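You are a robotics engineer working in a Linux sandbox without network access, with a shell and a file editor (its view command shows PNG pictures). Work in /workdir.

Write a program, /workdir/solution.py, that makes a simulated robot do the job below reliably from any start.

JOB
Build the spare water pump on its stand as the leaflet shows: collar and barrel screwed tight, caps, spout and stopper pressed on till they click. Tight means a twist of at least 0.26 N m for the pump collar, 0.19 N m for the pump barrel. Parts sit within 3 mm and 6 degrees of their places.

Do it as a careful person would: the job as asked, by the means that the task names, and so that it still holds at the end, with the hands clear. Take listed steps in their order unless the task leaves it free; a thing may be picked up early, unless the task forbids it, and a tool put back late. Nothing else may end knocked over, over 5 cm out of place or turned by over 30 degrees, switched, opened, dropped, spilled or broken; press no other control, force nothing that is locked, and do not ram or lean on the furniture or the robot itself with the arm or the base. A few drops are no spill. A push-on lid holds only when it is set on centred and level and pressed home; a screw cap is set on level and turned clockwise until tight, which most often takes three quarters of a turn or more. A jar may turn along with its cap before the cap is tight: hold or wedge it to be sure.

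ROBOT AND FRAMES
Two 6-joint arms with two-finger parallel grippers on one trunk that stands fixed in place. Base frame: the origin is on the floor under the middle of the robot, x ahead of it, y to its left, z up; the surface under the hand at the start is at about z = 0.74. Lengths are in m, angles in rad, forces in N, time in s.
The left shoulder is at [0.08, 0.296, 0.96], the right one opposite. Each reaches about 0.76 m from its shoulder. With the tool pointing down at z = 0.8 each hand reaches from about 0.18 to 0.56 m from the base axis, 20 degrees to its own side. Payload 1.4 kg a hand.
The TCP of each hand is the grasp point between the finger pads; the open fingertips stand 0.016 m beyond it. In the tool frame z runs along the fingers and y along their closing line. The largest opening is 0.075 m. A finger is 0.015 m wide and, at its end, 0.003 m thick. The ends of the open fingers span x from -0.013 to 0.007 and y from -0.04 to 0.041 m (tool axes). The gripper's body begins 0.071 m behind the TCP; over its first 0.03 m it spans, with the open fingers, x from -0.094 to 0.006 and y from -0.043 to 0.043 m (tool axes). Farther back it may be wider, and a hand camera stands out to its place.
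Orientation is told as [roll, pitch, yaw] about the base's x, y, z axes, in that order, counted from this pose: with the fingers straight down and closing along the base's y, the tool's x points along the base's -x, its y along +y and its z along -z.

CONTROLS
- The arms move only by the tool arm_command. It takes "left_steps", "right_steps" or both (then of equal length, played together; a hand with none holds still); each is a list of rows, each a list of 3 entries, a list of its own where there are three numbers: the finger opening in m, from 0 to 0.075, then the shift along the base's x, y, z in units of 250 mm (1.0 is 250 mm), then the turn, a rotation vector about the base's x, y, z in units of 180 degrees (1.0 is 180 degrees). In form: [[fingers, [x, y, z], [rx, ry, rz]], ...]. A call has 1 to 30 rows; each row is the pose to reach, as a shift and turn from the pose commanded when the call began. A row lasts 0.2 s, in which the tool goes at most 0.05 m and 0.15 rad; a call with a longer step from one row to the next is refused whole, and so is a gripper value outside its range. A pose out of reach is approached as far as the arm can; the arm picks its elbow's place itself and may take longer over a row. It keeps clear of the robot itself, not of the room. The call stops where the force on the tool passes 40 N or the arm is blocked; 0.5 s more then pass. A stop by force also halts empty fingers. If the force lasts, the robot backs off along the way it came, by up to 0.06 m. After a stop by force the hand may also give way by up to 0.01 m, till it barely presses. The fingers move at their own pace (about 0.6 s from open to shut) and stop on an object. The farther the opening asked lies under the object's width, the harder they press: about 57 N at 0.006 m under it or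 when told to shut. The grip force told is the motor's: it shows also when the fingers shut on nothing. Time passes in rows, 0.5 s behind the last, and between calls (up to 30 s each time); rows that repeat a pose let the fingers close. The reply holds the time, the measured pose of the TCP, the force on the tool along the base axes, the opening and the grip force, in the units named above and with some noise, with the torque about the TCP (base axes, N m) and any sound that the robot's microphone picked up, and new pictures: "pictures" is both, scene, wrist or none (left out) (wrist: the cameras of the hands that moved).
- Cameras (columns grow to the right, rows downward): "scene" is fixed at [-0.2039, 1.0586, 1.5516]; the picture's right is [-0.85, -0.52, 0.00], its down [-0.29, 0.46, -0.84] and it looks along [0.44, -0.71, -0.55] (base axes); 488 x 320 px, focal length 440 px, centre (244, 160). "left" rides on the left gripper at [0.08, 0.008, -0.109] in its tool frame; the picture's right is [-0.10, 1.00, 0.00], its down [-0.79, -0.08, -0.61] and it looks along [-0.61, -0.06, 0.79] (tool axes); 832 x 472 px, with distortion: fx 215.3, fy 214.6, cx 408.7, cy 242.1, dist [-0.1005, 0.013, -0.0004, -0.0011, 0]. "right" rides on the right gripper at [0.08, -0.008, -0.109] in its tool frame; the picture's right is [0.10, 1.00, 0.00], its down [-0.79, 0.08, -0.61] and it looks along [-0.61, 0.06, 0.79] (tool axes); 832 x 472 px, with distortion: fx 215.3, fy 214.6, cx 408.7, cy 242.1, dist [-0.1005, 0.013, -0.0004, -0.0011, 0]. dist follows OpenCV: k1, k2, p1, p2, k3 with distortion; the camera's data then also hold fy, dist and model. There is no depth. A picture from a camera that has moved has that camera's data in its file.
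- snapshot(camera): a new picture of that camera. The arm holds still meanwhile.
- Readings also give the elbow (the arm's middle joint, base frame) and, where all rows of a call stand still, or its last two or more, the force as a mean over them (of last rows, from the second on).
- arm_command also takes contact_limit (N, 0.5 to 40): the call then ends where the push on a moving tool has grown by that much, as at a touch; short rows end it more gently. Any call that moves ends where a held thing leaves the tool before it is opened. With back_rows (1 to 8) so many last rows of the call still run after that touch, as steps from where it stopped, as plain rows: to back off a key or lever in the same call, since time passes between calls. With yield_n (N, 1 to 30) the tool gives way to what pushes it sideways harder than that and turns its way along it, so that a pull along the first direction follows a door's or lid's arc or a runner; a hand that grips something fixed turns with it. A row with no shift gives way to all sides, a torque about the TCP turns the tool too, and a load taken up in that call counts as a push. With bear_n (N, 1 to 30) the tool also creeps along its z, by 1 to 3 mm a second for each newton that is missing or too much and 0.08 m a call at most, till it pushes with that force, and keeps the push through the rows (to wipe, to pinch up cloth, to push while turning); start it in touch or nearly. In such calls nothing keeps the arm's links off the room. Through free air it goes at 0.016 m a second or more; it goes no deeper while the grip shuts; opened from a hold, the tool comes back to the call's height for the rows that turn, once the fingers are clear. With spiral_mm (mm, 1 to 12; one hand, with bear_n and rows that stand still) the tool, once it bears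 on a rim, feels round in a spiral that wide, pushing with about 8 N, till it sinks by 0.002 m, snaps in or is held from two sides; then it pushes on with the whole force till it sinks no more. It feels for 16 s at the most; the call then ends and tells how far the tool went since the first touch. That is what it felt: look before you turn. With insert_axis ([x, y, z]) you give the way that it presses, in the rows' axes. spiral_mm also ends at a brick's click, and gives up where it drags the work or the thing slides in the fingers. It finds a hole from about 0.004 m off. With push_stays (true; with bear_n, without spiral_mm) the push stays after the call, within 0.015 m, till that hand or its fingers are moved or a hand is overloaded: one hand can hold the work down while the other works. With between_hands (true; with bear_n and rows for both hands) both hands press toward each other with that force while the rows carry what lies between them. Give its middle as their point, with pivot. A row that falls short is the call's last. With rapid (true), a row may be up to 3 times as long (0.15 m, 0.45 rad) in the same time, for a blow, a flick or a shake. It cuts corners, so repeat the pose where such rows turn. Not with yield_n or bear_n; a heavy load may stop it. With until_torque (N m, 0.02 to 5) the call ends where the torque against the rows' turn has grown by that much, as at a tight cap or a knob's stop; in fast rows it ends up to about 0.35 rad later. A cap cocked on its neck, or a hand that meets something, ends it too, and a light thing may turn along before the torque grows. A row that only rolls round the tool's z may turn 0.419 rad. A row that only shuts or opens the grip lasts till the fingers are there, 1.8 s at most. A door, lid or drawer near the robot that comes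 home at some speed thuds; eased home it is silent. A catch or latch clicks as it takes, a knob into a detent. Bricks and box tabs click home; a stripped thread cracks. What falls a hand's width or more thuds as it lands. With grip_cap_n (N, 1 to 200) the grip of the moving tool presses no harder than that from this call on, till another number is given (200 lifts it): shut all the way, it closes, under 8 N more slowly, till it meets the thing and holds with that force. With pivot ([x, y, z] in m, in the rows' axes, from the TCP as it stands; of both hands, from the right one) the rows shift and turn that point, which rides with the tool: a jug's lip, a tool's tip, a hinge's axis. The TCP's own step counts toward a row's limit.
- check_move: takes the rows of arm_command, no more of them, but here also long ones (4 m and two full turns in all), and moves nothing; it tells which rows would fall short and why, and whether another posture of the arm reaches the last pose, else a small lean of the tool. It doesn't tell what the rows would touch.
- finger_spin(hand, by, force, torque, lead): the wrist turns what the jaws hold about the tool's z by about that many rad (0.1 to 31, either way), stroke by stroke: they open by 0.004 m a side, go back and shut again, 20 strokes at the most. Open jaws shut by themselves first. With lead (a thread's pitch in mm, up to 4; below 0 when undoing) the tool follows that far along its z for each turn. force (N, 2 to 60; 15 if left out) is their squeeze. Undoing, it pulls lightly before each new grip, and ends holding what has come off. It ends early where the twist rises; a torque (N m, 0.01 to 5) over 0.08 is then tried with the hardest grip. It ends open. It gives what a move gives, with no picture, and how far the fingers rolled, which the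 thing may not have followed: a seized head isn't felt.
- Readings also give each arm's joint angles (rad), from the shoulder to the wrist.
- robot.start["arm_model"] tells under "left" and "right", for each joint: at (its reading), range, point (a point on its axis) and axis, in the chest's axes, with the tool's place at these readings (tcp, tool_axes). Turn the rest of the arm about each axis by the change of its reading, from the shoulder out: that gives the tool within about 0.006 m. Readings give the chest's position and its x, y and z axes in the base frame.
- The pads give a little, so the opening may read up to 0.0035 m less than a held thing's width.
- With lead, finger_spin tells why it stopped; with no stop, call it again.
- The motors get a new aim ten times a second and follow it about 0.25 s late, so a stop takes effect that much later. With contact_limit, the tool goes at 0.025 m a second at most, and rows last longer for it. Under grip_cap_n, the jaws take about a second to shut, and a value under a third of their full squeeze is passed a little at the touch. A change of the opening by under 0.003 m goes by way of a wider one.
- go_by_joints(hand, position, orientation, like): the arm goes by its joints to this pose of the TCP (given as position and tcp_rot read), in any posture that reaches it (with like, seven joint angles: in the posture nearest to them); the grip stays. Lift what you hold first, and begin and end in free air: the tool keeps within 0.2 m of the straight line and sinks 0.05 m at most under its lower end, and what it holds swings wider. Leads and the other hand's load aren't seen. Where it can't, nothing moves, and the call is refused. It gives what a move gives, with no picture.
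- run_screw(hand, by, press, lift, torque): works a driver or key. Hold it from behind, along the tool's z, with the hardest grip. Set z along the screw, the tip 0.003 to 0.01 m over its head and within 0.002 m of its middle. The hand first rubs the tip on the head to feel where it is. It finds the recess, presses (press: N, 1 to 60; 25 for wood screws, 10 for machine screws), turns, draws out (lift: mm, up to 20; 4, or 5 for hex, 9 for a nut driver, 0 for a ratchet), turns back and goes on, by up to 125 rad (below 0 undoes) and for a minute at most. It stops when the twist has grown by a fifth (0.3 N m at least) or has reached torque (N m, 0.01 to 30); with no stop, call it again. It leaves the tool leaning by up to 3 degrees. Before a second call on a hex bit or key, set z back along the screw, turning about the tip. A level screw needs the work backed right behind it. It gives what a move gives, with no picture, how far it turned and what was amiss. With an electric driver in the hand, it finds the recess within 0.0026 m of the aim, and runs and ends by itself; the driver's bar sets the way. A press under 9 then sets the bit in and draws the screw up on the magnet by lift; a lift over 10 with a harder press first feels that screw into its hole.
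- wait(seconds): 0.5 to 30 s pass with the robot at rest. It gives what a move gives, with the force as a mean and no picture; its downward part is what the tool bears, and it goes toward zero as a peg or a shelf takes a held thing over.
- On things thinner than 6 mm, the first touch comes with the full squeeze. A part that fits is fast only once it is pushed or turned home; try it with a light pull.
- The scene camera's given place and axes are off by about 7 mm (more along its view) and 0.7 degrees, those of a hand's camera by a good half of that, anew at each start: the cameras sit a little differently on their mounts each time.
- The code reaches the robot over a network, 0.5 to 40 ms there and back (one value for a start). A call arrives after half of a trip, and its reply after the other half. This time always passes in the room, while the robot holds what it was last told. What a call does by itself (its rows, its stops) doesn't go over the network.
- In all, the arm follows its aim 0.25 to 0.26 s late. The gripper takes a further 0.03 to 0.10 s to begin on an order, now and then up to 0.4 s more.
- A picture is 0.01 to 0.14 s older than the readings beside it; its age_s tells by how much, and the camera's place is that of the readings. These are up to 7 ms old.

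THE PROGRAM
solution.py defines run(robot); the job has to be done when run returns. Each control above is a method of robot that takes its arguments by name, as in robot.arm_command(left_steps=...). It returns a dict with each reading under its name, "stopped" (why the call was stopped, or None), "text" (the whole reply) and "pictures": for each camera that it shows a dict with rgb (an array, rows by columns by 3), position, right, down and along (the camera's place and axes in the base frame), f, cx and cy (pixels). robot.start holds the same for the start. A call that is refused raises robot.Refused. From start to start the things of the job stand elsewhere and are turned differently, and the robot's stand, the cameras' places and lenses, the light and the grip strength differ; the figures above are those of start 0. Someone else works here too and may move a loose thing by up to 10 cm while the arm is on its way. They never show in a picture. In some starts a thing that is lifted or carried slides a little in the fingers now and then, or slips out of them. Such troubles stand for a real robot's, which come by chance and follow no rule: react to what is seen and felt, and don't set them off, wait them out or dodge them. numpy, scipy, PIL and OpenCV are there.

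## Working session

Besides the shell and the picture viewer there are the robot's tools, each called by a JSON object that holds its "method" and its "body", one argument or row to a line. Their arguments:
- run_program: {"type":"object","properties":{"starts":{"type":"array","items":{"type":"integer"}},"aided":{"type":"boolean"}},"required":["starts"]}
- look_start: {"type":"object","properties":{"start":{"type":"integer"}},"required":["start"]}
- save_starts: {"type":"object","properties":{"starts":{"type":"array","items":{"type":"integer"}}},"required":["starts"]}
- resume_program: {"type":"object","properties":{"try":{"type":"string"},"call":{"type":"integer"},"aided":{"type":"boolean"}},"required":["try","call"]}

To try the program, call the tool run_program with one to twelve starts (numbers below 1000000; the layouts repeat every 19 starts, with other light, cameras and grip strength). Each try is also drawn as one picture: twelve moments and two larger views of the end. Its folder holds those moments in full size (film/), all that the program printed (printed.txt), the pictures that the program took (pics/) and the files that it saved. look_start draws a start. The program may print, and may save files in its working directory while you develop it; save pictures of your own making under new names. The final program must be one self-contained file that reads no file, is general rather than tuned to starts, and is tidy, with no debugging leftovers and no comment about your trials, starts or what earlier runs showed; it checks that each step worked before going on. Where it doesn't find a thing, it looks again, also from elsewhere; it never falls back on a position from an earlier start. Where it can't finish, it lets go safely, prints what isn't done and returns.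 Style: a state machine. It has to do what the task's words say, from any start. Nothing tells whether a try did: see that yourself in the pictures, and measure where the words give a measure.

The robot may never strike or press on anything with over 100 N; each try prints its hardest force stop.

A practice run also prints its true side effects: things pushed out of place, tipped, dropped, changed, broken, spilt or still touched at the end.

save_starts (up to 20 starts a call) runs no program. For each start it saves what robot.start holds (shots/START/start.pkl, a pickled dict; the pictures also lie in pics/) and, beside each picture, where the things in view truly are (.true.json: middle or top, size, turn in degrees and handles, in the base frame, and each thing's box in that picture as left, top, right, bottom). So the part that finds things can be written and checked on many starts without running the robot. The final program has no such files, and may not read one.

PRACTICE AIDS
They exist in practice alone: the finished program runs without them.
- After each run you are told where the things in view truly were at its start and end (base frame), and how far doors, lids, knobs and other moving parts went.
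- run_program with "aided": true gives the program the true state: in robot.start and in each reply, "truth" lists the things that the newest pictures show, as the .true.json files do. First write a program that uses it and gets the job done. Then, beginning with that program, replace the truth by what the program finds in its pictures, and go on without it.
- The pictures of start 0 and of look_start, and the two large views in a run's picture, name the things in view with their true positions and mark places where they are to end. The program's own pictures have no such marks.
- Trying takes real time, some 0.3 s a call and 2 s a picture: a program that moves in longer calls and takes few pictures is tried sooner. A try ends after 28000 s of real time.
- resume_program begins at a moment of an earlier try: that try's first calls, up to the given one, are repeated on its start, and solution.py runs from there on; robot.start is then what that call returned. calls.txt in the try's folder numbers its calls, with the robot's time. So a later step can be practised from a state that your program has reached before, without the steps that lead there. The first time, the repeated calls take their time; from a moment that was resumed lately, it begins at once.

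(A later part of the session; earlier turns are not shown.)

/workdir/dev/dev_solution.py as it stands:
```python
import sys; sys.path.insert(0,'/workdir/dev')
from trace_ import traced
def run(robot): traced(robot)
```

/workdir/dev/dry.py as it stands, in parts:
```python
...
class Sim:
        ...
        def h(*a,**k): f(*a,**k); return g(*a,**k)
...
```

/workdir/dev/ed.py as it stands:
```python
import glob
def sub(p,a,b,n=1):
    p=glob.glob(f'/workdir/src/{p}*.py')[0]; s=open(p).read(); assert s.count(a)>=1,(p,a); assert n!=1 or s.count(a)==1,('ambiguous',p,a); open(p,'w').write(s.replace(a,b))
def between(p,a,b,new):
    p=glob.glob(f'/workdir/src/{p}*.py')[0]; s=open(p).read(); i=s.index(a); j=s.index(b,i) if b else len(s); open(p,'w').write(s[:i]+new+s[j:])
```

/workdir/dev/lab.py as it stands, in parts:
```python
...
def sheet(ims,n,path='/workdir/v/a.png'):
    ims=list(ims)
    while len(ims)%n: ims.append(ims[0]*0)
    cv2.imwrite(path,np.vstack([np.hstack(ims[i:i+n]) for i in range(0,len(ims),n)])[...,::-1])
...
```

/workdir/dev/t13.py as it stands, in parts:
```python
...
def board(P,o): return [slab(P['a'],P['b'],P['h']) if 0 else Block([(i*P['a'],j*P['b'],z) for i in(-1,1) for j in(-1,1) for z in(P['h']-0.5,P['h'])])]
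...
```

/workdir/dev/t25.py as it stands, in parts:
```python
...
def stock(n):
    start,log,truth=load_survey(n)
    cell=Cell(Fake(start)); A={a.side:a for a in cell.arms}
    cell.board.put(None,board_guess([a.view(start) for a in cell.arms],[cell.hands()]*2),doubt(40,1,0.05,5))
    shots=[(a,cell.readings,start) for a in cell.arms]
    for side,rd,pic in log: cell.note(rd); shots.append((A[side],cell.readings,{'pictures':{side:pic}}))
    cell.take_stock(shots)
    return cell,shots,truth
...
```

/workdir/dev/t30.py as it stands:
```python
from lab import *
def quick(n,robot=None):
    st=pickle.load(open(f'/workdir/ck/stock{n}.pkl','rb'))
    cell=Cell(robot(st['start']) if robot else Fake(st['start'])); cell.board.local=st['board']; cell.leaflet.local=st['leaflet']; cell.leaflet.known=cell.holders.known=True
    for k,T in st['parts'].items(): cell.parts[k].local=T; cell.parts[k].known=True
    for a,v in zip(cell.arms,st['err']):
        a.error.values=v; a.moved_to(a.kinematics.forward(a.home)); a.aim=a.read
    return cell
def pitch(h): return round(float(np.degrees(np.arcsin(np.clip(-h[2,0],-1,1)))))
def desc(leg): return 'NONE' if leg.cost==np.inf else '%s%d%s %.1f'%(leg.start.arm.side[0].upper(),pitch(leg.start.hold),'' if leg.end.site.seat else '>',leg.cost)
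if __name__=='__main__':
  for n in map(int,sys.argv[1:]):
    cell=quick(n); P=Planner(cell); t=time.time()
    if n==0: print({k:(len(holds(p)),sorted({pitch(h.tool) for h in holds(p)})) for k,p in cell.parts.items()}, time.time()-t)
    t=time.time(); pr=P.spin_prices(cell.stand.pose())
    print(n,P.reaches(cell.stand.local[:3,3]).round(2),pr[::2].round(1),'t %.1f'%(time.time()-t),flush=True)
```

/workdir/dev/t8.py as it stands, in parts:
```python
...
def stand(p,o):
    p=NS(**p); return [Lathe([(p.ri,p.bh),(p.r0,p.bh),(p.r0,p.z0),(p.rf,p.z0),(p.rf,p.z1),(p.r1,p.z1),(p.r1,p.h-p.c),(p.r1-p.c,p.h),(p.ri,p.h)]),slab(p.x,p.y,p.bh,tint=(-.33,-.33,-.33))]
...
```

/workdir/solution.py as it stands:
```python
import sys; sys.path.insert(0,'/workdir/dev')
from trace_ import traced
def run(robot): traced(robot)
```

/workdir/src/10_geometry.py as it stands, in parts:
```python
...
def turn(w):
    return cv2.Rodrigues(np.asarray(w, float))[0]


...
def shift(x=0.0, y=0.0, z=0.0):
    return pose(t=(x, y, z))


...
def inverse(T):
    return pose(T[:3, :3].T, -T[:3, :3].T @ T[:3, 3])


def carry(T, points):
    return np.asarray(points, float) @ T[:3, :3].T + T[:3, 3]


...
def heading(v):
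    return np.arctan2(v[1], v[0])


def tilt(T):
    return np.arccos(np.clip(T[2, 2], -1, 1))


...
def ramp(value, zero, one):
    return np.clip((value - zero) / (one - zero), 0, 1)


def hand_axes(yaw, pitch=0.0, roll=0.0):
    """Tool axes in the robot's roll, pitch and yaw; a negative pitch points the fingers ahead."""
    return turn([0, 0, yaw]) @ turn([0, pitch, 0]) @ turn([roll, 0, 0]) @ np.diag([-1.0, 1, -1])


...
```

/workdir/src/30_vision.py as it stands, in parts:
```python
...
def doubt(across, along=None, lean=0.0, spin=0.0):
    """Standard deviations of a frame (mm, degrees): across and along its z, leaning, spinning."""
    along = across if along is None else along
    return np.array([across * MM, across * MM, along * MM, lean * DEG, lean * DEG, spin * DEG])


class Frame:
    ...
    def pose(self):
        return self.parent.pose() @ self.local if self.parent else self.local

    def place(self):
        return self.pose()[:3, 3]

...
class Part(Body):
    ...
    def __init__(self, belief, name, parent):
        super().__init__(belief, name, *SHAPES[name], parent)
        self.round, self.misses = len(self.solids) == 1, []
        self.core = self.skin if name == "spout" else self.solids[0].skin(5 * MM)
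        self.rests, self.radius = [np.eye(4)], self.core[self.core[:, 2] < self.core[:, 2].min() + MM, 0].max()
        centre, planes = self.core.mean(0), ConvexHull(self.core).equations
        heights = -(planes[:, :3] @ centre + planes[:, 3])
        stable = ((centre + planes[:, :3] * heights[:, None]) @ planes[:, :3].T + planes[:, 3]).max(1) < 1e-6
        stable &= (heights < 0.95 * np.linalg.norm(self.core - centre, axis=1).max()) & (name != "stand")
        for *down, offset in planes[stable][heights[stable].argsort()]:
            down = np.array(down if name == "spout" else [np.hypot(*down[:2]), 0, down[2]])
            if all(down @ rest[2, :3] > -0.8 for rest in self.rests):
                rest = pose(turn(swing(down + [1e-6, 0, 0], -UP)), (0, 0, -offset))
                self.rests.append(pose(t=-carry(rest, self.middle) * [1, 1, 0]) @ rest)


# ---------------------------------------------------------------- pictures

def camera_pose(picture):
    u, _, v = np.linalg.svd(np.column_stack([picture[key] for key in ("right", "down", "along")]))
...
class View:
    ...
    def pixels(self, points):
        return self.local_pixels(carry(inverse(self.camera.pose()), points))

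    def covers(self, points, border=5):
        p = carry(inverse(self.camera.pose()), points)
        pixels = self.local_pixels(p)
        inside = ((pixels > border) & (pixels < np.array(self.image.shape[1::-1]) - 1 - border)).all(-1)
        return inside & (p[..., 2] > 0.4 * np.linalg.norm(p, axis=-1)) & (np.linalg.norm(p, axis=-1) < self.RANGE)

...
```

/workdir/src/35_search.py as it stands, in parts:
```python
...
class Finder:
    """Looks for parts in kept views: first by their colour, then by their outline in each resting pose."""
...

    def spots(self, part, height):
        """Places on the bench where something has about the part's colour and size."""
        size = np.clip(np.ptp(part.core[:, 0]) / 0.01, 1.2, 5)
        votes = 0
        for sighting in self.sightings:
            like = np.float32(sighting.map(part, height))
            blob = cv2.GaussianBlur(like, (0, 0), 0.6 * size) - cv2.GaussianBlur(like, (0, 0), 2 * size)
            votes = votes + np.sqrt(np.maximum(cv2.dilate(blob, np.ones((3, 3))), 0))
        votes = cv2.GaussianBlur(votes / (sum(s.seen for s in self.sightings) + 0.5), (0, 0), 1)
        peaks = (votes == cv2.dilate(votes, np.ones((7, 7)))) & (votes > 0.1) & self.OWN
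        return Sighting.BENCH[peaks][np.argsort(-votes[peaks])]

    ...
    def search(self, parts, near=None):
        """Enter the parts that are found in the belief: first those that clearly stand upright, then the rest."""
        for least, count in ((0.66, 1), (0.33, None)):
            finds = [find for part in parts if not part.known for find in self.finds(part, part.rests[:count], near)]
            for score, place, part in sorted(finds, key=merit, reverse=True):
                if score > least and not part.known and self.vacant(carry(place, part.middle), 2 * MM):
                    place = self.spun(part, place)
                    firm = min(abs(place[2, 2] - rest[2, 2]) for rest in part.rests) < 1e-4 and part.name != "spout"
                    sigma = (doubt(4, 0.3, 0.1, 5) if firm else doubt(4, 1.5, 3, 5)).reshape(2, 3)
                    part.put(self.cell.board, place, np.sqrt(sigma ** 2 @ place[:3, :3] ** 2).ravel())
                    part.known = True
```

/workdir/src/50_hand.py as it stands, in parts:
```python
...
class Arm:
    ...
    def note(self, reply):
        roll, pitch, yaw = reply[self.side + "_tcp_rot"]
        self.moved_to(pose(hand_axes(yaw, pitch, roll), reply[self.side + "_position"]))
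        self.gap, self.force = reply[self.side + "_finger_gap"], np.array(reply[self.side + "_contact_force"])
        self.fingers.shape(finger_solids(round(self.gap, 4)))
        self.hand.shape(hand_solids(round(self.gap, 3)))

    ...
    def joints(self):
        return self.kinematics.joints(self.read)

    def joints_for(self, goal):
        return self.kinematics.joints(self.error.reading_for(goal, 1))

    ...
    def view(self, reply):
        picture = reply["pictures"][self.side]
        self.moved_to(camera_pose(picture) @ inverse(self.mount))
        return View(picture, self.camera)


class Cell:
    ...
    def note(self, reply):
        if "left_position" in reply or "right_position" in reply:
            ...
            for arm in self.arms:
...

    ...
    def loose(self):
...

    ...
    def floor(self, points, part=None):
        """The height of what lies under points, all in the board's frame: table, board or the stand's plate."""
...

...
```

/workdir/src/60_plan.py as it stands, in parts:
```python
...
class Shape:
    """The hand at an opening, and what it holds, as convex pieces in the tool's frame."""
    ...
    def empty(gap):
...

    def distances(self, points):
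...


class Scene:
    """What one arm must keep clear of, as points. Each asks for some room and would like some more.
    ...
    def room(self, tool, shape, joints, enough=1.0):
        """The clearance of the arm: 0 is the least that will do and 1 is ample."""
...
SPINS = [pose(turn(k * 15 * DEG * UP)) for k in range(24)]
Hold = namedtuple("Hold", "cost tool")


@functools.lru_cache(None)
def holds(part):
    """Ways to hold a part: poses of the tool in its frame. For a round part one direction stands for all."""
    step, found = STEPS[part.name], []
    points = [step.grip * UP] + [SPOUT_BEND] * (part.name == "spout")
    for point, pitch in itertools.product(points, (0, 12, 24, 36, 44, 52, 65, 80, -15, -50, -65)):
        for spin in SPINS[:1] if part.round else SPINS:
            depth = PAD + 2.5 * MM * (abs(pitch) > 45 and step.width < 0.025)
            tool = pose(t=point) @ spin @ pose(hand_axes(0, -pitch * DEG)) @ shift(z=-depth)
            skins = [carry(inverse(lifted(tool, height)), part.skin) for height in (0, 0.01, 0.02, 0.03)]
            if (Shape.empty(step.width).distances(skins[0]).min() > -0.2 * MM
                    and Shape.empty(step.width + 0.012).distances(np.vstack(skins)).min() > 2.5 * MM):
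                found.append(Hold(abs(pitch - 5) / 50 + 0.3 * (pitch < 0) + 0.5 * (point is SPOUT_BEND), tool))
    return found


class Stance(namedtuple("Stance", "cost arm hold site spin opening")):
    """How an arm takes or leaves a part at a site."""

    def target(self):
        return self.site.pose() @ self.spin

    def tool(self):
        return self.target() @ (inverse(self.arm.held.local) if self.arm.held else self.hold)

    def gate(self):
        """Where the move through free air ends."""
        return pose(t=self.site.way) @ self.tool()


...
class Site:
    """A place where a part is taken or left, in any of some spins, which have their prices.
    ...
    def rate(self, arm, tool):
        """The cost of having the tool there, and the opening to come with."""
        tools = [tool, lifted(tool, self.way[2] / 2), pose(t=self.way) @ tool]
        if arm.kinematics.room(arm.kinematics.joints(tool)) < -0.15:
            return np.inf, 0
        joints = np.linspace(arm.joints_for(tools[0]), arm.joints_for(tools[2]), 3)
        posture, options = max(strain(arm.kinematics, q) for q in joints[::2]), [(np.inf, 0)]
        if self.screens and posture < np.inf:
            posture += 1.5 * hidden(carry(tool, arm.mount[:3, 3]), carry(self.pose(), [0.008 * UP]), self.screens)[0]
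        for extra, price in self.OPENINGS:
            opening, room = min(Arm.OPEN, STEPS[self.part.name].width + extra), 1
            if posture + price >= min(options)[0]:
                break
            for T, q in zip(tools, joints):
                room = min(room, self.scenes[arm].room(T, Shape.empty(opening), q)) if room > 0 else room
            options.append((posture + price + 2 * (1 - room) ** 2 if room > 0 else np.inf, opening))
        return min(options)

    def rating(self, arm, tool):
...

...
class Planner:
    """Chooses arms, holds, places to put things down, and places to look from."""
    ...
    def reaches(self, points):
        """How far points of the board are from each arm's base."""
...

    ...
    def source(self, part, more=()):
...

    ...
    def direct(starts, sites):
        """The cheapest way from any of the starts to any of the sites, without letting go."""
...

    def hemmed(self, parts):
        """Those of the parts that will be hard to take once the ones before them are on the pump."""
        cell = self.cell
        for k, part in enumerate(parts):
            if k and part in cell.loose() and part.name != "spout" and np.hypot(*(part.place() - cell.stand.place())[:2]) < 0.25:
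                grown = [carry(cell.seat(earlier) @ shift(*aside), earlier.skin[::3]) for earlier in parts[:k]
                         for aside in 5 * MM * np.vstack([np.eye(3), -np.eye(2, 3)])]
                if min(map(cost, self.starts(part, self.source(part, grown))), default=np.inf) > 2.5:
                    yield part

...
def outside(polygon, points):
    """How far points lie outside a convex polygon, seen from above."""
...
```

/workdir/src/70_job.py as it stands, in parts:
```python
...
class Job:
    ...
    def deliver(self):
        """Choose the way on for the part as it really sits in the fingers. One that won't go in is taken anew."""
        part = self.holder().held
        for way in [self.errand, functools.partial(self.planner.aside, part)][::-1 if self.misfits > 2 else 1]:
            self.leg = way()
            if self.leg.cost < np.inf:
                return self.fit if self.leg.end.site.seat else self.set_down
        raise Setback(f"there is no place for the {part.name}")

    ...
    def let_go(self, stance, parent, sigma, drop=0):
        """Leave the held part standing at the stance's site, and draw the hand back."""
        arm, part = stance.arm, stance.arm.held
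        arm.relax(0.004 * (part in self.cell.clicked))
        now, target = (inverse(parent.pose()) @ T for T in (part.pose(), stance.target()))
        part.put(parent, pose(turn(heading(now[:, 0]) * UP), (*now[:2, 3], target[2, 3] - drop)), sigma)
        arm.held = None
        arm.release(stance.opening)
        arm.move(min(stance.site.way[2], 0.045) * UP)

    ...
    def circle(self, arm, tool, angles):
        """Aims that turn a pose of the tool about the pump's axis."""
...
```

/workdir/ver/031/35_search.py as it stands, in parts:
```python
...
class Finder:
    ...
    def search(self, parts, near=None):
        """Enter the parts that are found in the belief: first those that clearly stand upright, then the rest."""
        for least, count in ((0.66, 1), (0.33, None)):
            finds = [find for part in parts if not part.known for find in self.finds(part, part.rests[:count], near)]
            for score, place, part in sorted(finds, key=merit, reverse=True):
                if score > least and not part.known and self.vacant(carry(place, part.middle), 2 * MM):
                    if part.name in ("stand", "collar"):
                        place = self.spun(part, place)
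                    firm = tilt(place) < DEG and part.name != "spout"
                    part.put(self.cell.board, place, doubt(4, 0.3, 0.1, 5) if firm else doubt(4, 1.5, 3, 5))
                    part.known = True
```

```bash
cd /workdir/dev; sed -n 62,66p ../src/30_vision.py; python - <<'E'
from ed import *
between('60','''@functools.lru_cache(None)
def holds''','class Stance','''@functools.lru_cache(None)
def holds(part):
    """Ways to hold a part: poses of the tool in its frame. For a round part one direction stands for all."""
    step, found = STEPS[part.name], []
    points = [step.grip * UP] + [SPOUT_BEND] * (part.name == "spout")
    for point, pitch, spin in itertools.product(points, PITCHES, SPINS[:1] if part.round else SPINS):
        depth = PAD + 2.5 * MM * (abs(pitch) > 45 and step.width < 0.025)
        tool = pose(t=point) @ spin @ pose(hand_axes(0, -pitch * DEG)) @ shift(z=-depth)
        back = UP if abs(pitch) < 90 else -tool[:3, 2]
        skins = [carry(inverse(tool), part.skin - height * back) for height in (0, 0.01, 0.02, 0.03)]
        if (Shape.empty(step.width).distances(skins[0]).min() > -0.2 * MM
                and Shape.empty(step.width + 0.012).distances(np.vstack(skins)).min() > 2.5 * MM):
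            found.append(Hold(abs(pitch - 5) / 50 + 0.3 * (pitch < 0) + 0.5 * (point is SPOUT_BEND), tool))
    return found


''')
sub('60','''Hold = namedtuple("Hold", "cost tool")''','''PITCHES = (0, 12, 24, 36, 44, 52, 65, 80, 100, 115, 130, 155, 180, -15, -50, -65, -100, -125)
Hold = namedtuple("Hold", "cost tool")''')
sub('60','''        if arm.kinematics.room(arm.kinematics.joints(tool)) < -0.15:''','''        if tool[2, 2] > -0.1 or arm.kinematics.room(arm.kinematics.joints(tool)) < -0.15:''')
between('60','    def spots(self, part','    def hemmed','''    def spots(self, part, rest, avoid, count):
        """Free places for a part to rest on, well within reach of the arms and outside a polygon."""
        cell, size = self.cell, np.linalg.norm(carry(rest, part.skin)[:, :2], axis=1).max()
        taken = np.vstack([carry(body.local, body.skin) for body in cell.loose() + [cell.holders] if body is not part])
        free = cKDTree(taken[:, :2]).query(self.SPOTS[:, :2])[0] - size
        floors = cell.floor(self.SPOTS[:, None] + (size + 0.008) * Finder.RING)
        near, far = np.sort(self.reaches(self.SPOTS), axis=0)
        costs = (20 * np.maximum(far - 0.46, 0) + 3 * (1 - ramp(free, 0.012, 0.07)) ** 2 + 10 * np.maximum(0.3 - near, 0)
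                 + 3 * ramp(np.linalg.norm(self.SPOTS - cell.stand.local[:3, 3], axis=1), 0.19, 0.11))
        costs[(free < 0.012) | (np.ptp(floors, axis=1) > 0) | (near > 0.5)
              | (carry(cell.board.pose(), self.SPOTS)[:, 0] < 0.235)] = np.inf
        if avoid is not None:
            costs[outside(avoid, self.SPOTS) < size + 0.03] = np.inf
        places = []
        while len(places) < count and costs.min() < np.inf:
            places.append(pose(t=self.SPOTS[costs.argmin()] + floors[costs.argmin(), 0] * UP))
            costs[np.linalg.norm(self.SPOTS - places[-1][:3, 3], axis=1) < 0.07] = np.inf
        return places

    def spot(self, part, place):
        return Site(self.cell, part, lambda: self.cell.board.pose() @ place, 0.035 * UP)

    def stopovers(self, part, avoid=None):
        """Lists of sites to put a part down at: first upright ones, then those where it lies on its side."""
        for rest in (rest for rest in part.rests if rest[2, 2] > -0.8):
            upright = rest is part.rests[0]
            places = [SPOUT_HOLDER] if upright and part.name == "spout" else [
                place @ spin @ rest for place in self.spots(part, rest, avoid, 6 if upright else 3)
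                for spin in (SPINS[:1] if upright and part.round else SPINS[::3])]
            yield [self.spot(part, place) for place in places]

    def route(self, part, prices=None):
        """The first leg of the part's way to its seat: straight there, or to where it is taken anew."""
        starts, seat = self.starts(part), self.seat(part, prices=prices)
        best = self.direct(starts, [seat])
        for sites in self.stopovers(part) if starts and best.cost > 2 * self.RELAY else ():
            for site in sites:
                leg = self.direct(starts, [site])
                if leg.cost + self.RELAY < best.cost:
                    onward = self.direct(self.starts(part, site), [seat])
                    best = min(best, leg._replace(cost=leg.cost + self.RELAY + onward.cost), key=cost)
            if best.cost < np.inf:
                break
        return best

    def aside(self, part, avoid=None):
        """A leg that takes the part to any free place."""
        starts = self.starts(part)
        legs = (self.direct(starts, sites) for sites in self.stopovers(part, avoid))
        return next((leg for leg in legs if leg.end), Leg(np.inf, None, None))

''')
sub('30','''                self.rests.append(pose(t=-carry(rest, self.middle) * [1, 1, 0]) @ rest)
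''','''                self.rests.append(pose(t=-carry(rest, self.middle) * [1, 1, 0]) @ rest)

    def put(self, parent, local, sigma):
        """As for any frame, but with the doubts told along the parent's axes."""
        super().put(parent, local, np.sqrt(sigma.reshape(2, 3) ** 2 @ local[:3, :3] ** 2).ravel())
''')
between('35','                    sigma = (doubt(4, 0.3','                    part.known = True','''                    part.put(self.cell.board, place, doubt(4, 0.3, 0.1, 5) if firm else doubt(4, 1.5, 3, 5))
''')
sub('70','''        part.put(parent, pose(turn(heading(now[:, 0]) * UP), (*now[:2, 3], target[2, 3] - drop)), sigma)
''','''        axes = turn(heading(now[:3, :3] @ target[0, :3]) * UP) @ target[:3, :3]
        part.put(parent, pose(axes, (*now[:2, 3], target[2, 3] - drop)), sigma)
''')
sub('70','''        for way in [self.errand, functools.partial(self.planner.aside, part)][::-1 if self.misfits > 2 else 1]:''',
'''        ways = [self.errand, functools.partial(self.planner.aside, part)]
        for way in reversed(ways) if self.misfits > 2 and part.name != "spout" else ways:''')
E
(python dry.py 18 > /tmp/a.txt 2>&1 &  python dry.py 2 3 > /tmp/b.txt 2>&1; wait; cat /tmp/a.txt /tmp/b.txt); python - <<'E'
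from t30 import *
cell=quick(0)
for k,p in cell.parts.items(): print(k,[round(float(np.degrees(tilt(r)))) for r in p.rests],len(holds(p)),sorted({round(float(np.degrees(np.arccos(-h.tool[2,2])))) for h in holds(p)}))
E
```

```text
    def __init__(self, belief, parent=None, local=None, sigma=np.zeros(6)):
        self.parent, self.local = parent, np.eye(4) if local is None else local
        belief.add(self, sigma)

    def put(self, parent, local, sigma):
18 seal:L0/18(0.1) >0.0 o26/94 colla:L12/18(0.3) >0.9 o32/108 tube:L12/18(0.1) >0.6 o26/108 pin:L12/18(0.2) >0.0 o26/93 valve:R12/18(0.1) >0.0 o27/110 sprin:L12/18(0.2) >0.0 o26/93 bello:R50/5(5.2) v bello:L52/12(1.3) >0.0 o21/107 plung:R24/18(0.4) >0.0 o27/110 barre:R36/18(0.6) >0.0 o26/94 push :L-15/18(0.7) >0.2 o26/53 spout:R12/18(0.6) >0.0 o26/95 stopp:L44/18(0.8) >0.4 o26/108 The pump is built. | strokes [6, 6] calls 305 rows 3680 pics 114 t 84
2 seal:R-15/18(0.8) >0.1 o26/63 colla:L-15/18(0.7) >1.0 o26/75 tube:L12/18(0.1) >0.6 o27/115 pin:L0/18(0.1) >0.0 o27/86 valve:L12/18(0.1) >0.0 o27/100 sprin:L0/18(0.2) >0.2 o32/93 bello:R24/18(0.6) >0.0 o27/87 plung:R12/18(0.1) >0.0 o27/118 barre:R-15/18(0.7) >0.2 o27/63 push :L-15/18(0.7) >0.2 o26/74 spout:R12/18(0.7) >0.0 o33/87 stopp:L52/18(1.0) >0.3 o26/109 The pump is built. | strokes [6, 6] calls 290 rows 3536 pics 110 t 91
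3 SLIDE155 stand:L12/18(0.2) seal:L0/18(0.1) >0.0 o32/84 colla:L0/18(0.1) >0.7 o33/126 tube:L12/18(0.1) >0.6 o27/112 pin:R12/18(0.2) >0.0 o27/75 valve:L44/12(1.0) >0.0 o22/111 sprin:L12/18(0.2) >0.0 o27/127 bello:R12/18(0.1) >0.0 o27/75 plung:R12/18(0.1) >0.0 o27/75 barre:R36/18(0.7) >0.0 o27/89 push :R12/18(0.2) >0.0 o27/90 spout:R36/18(0.6) >0.0 o27/89 stopp:R12/18(0.2) >2.2 o27/76 The pump is built. | strokes [6, 6] calls 298 rows 3608 pics 112 t 112
stand [0] 304 [0, 12, 15, 24, 36, 44, 50, 52, 65, 80, 100, 115]
seal [0, 180] 18 [0, 12, 15, 24, 36, 44, 50, 52, 65, 80, 100, 115, 125, 130, 155, 180]
collar [0, 180, 117] 196 [0, 12, 15, 24, 36, 44, 50, 52, 65, 80, 100, 115, 125, 130, 155, 180]
tube [0, 85, 180] 12 [0, 12, 15, 24, 36, 44, 50, 52, 65, 80, 100]
pin [0, 90, 180] 18 [0, 12, 15, 24, 36, 44, 50, 52, 65, 80, 100, 115, 125, 130, 155, 180]
valve cap [0, 180, 90] 18 [0, 12, 15, 24, 36, 44, 50, 52, 65, 80, 100, 115, 125, 130, 155, 180]
spring [0, 180, 90] 18 [0, 12, 15, 24, 36, 44, 50, 52, 65, 80, 100, 115, 125, 130, 155, 180]
bellows [0, 180, 90] 18 [0, 12, 15, 24, 36, 44, 50, 52, 65, 80, 100, 115, 125, 130, 155, 180]
plunger [0, 102, 180] 14 [0, 12, 15, 24, 36, 44, 50, 52, 65, 80, 100, 115, 130]
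barrel [0, 180, 90] 18 [0, 12, 15, 24, 36, 44, 50, 52, 65, 80, 100, 115, 125, 130, 155, 180]
push cap [0, 180, 90] 18 [0, 12, 15, 24, 36, 44, 50, 52, 65, 80, 100, 115, 125, 130, 155, 180]
spout [0, 95, 95] 116 [0, 12, 15, 24, 36, 44, 50, 52, 65, 80, 100, 115, 125, 130, 155]
stopper [0, 90, 180] 18 [0, 12, 15, 24, 36, 44, 50, 52, 65, 80, 100, 115, 125, 130, 155, 180]
```

```bash
cd /workdir/dev; cat > t52.py <<'E'
from t30 import *
cell=quick(18); P=Planner(cell); b=cell.parts['bellows']
site=P.source(b); arm=cell.arms[1]; sc=site.scenes[arm]
for h in holds(b):
    for k,spin in enumerate(SPINS):
        T=b.pose()@spin@h.tool
        if T[2,2]<-0.5:
            q=arm.joints_for(T); q2=arm.joints_for(pose(t=site.way)@T)
            if min(arm.kinematics.room(q),arm.kinematics.room(q2))<0.04: continue
            o=[]
            for g in (0.058,0.052,0.045):
                S=Shape.empty(g); r=(S.distances(carry(inverse(T),sc.points))-sc.asked)/sc.liked; i=r.argmin(); o.append((round(float(sc.room(T,S,q)),2),carry(sc.to_board,sc.points[i]).round(3).tolist()))
            if o[2][0]>-1: print(round(float(np.degrees(np.arccos(-h.tool[2,2])))),k,round(np.degrees(np.arccos(-T[2,2]))),o,site.rating(arm,T))
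E
python t52.py
```

```text
115 2 38 [(-1.15, [0.48, 0.2, 0.12]), (-0.9, [0.48, 0.2, 0.12]), (-0.61, [0.48, 0.2, 0.12])] (inf, 0)
130 0 40 [(0.23, [0.48, 0.2, 0.12]), (0.23, [0.48, 0.22, 0.14]), (0.23, [0.48, 0.2, 0.12])] (inf, 0)
130 1 42 [(-0.12, [0.48, 0.2, 0.14]), (-0.07, [0.48, 0.2, 0.14]), (0.04, [0.48, 0.2, 0.14])] (inf, 0)
130 2 48 [(-0.9, [0.48, 0.2, 0.12]), (-0.4, [0.48, 0.2, 0.12]), (0.02, [0.48, 0.2, 0.12])] (np.float64(2.9419547602590743), np.float64(0.045200000000000004))
130 22 48 [(-0.9, [0.48, 0.2, 0.12]), (-0.4, [0.48, 0.2, 0.12]), (0.12, [0.48, 0.2, 0.12])] (np.float64(2.706954424211445), np.float64(0.045200000000000004))
130 23 42 [(-0.06, [0.48, 0.2, 0.14]), (0.01, [0.48, 0.2, 0.12]), (0.01, [0.48, 0.2, 0.12])] (inf, 0)
```

```bash
cd /workdir/dev; cat > t53.py <<'E'
from t25 import *
ims=[]
for n in (18,2,7,14):
    cell,shots,truth=stock(n)
    for A,rd,rep in (shots[3],shots[1]):
        cell.note(rd); v=A.view(rep); im=np.clip(v.image*1.4,0,255).astype(np.uint8).copy()
        P=carry(cell.board.pose(),Scene.FENCE); P=P[v.covers(P)]
        for p,q in zip(v.pixels(P),P): cv2.circle(im,tuple(int(x) for x in p),1,(255,0,255) if q[2]<0.755 else (0,255,0) if q[2]<0.81 else (255,0,0),-1)
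        ims.append(im[:,:560])
sheet(ims[::2]+ims[1::2],4)
E
python t53.py
```

```text
(no output)
```

View /workdir/v/a.png

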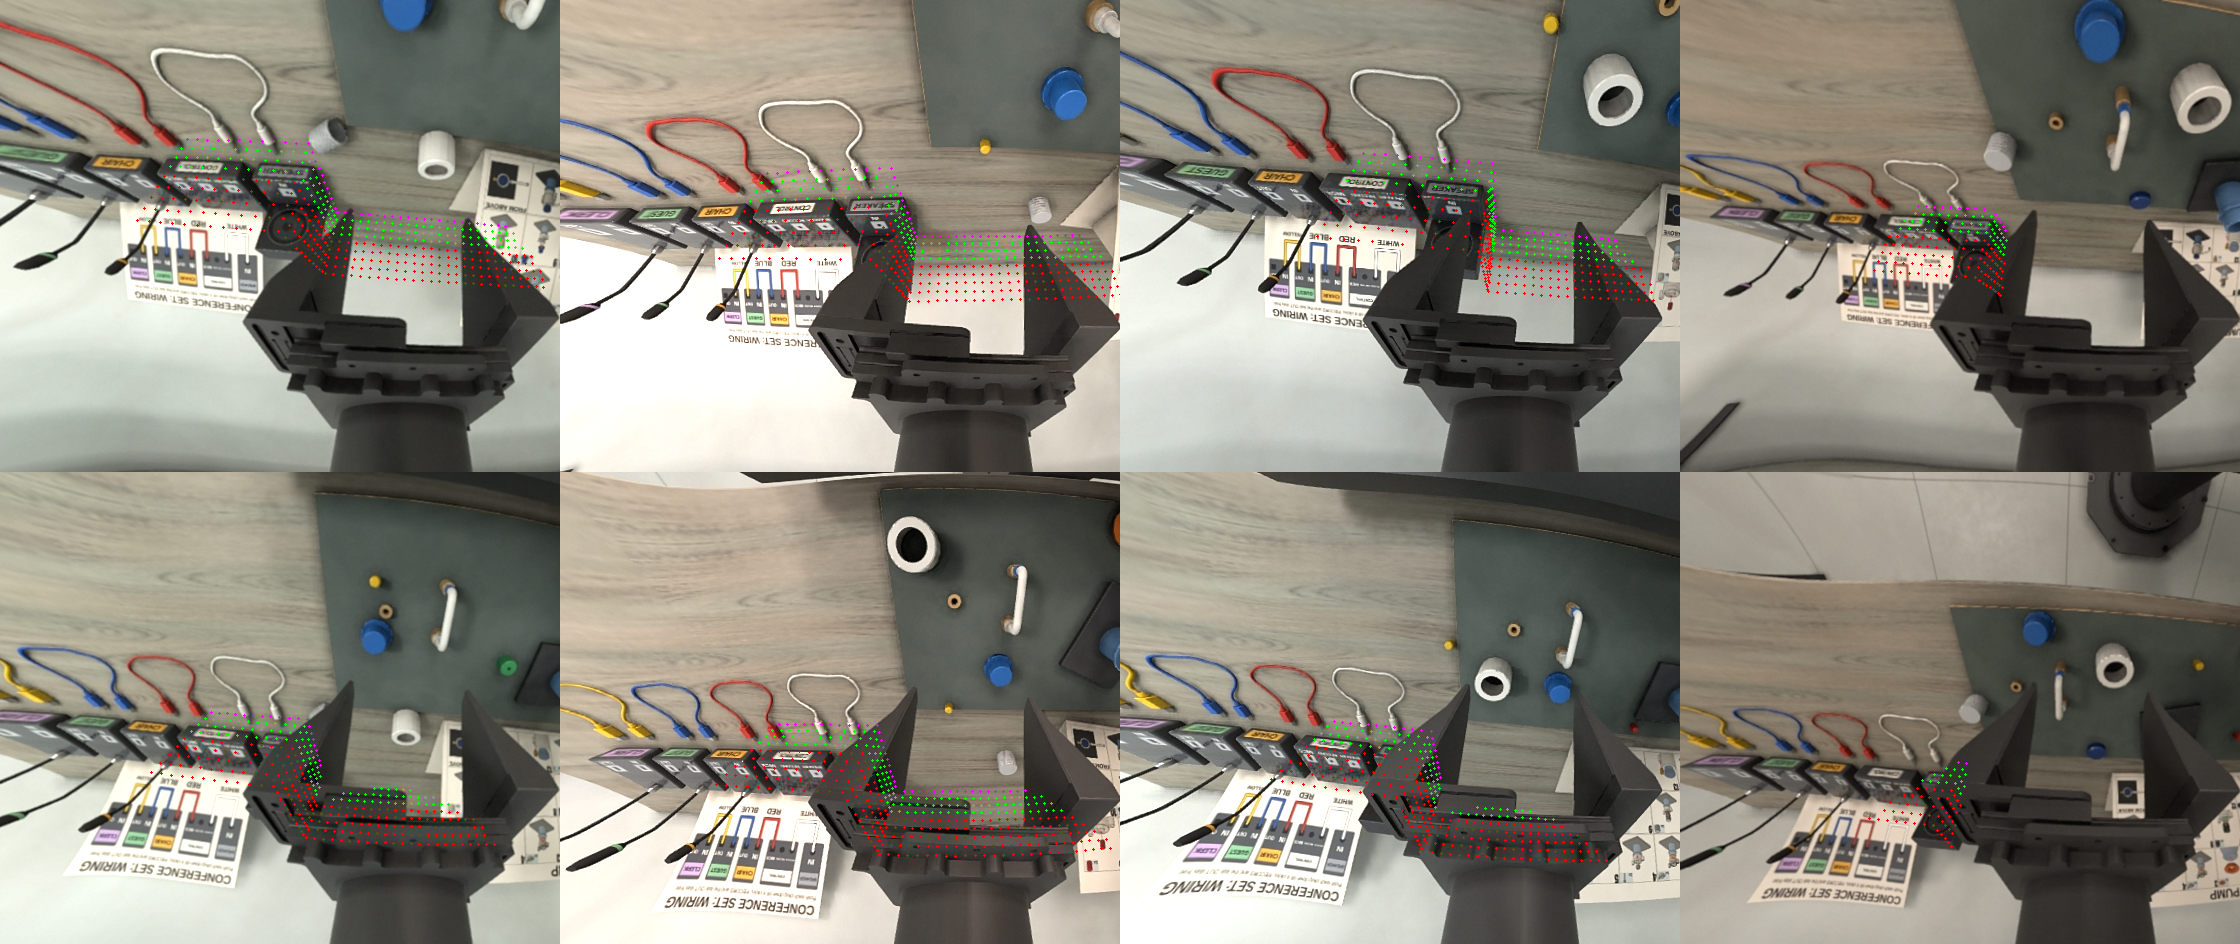

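```bash
cd /workdir/dev; python - <<'E'
from ed import *
between('60','    FENCE = ','    RIM = ','''    FENCE = np.vstack([np.linspace((*a, z), (*b, z), count) for z in np.arange(0, 0.18, 0.02)
                       for x, y in [(NEIGHBOUR[0], NEIGHBOUR[1] + 0.3 * z)]
                       for a, b, count in (((-0.7, 0.42), (x, 0.42), 60), ((x, 0.42), (x, y), 12), ((x, y), (0.7, y), 12))])
''')
E
python t52.py; python dry.py 18; cd ..; mkdir -p ver/033; cp src/*.py ver/033; cp dev/dev_solution.py solution.py
```

```text
100 2 31 [(-0.74, [0.5, 0.23, 0.1]), (-0.74, [0.5, 0.23, 0.1]), (-0.51, [0.5, 0.23, 0.1])] (inf, 0)
100 3 46 [(-2.27, [0.52, 0.23, 0.1]), (-1.57, [0.52, 0.23, 0.1]), (-0.74, [0.52, 0.23, 0.1])] (inf, 0)
115 0 25 [(-0.7, [0.48, 0.23, 0.1]), (-0.7, [0.48, 0.23, 0.1]), (-0.7, [0.48, 0.23, 0.1])] (inf, 0)
115 1 29 [(-0.14, [0.48, 0.236, 0.12]), (-0.14, [0.48, 0.236, 0.12]), (-0.14, [0.48, 0.236, 0.12])] (inf, 0)
115 2 38 [(-0.72, [0.5, 0.236, 0.12]), (-0.22, [0.5, 0.236, 0.12]), (0.37, [0.5, 0.236, 0.12])] (np.float64(1.878773875686063), np.float64(0.045200000000000004))
115 23 29 [(-0.62, [0.48, 0.23, 0.1]), (-0.62, [0.48, 0.23, 0.1]), (-0.62, [0.48, 0.23, 0.1])] (inf, 0)
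130 0 40 [(1.0, [0.48, 0.23, 0.1]), (1.0, [0.48, 0.23, 0.1]), (1.0, [0.48, 0.23, 0.1])] (np.float64(0.07109968384778688), np.float64(0.0582))
130 1 42 [(0.97, [0.48, 0.236, 0.12]), (0.97, [0.48, 0.236, 0.12]), (0.97, [0.48, 0.236, 0.12])] (np.float64(0.04590248677976892), np.float64(0.0582))
130 2 48 [(-0.9, [0.341, 0.022, 0.039]), (-0.4, [0.341, 0.022, 0.039]), (0.18, [0.341, 0.022, 0.039])] (np.float64(2.4233913075009417), np.float64(0.045200000000000004))
130 22 48 [(-0.9, [0.48, 0.23, 0.1]), (-0.4, [0.48, 0.23, 0.1]), (0.18, [0.48, 0.23, 0.1])] (np.float64(2.5507562282231055), np.float64(0.045200000000000004))
130 23 42 [(1.0, [0.48, 0.23, 0.1]), (1.0, [0.48, 0.248, 0.16]), (0.89, [0.48, 0.248, 0.16])] (np.float64(0.11168009040879748), np.float64(0.0582))
18 seal:L0/18(0.1) >0.0 o26/94 colla:L12/18(0.3) >0.9 o32/108 tube:L12/18(0.1) >0.6 o26/108 pin:L12/18(0.2) >0.0 o26/93 valve:R12/18(0.1) >0.0 o27/110 sprin:L12/18(0.2) >0.0 o26/93 bello:R50/18(2.5) v bello:L52/12(1.3) >0.0 o21/107 plung:R24/18(0.4) >0.0 o27/110 barre:R36/18(0.6) >0.0 o26/94 push :L-15/18(0.7) >0.2 o26/53 spout:R12/18(0.6) >0.0 o26/95 stopp:L44/18(0.8) >0.4 o26/108 The pump is built. | strokes [6, 6] calls 305 rows 3676 pics 114 t 97
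```

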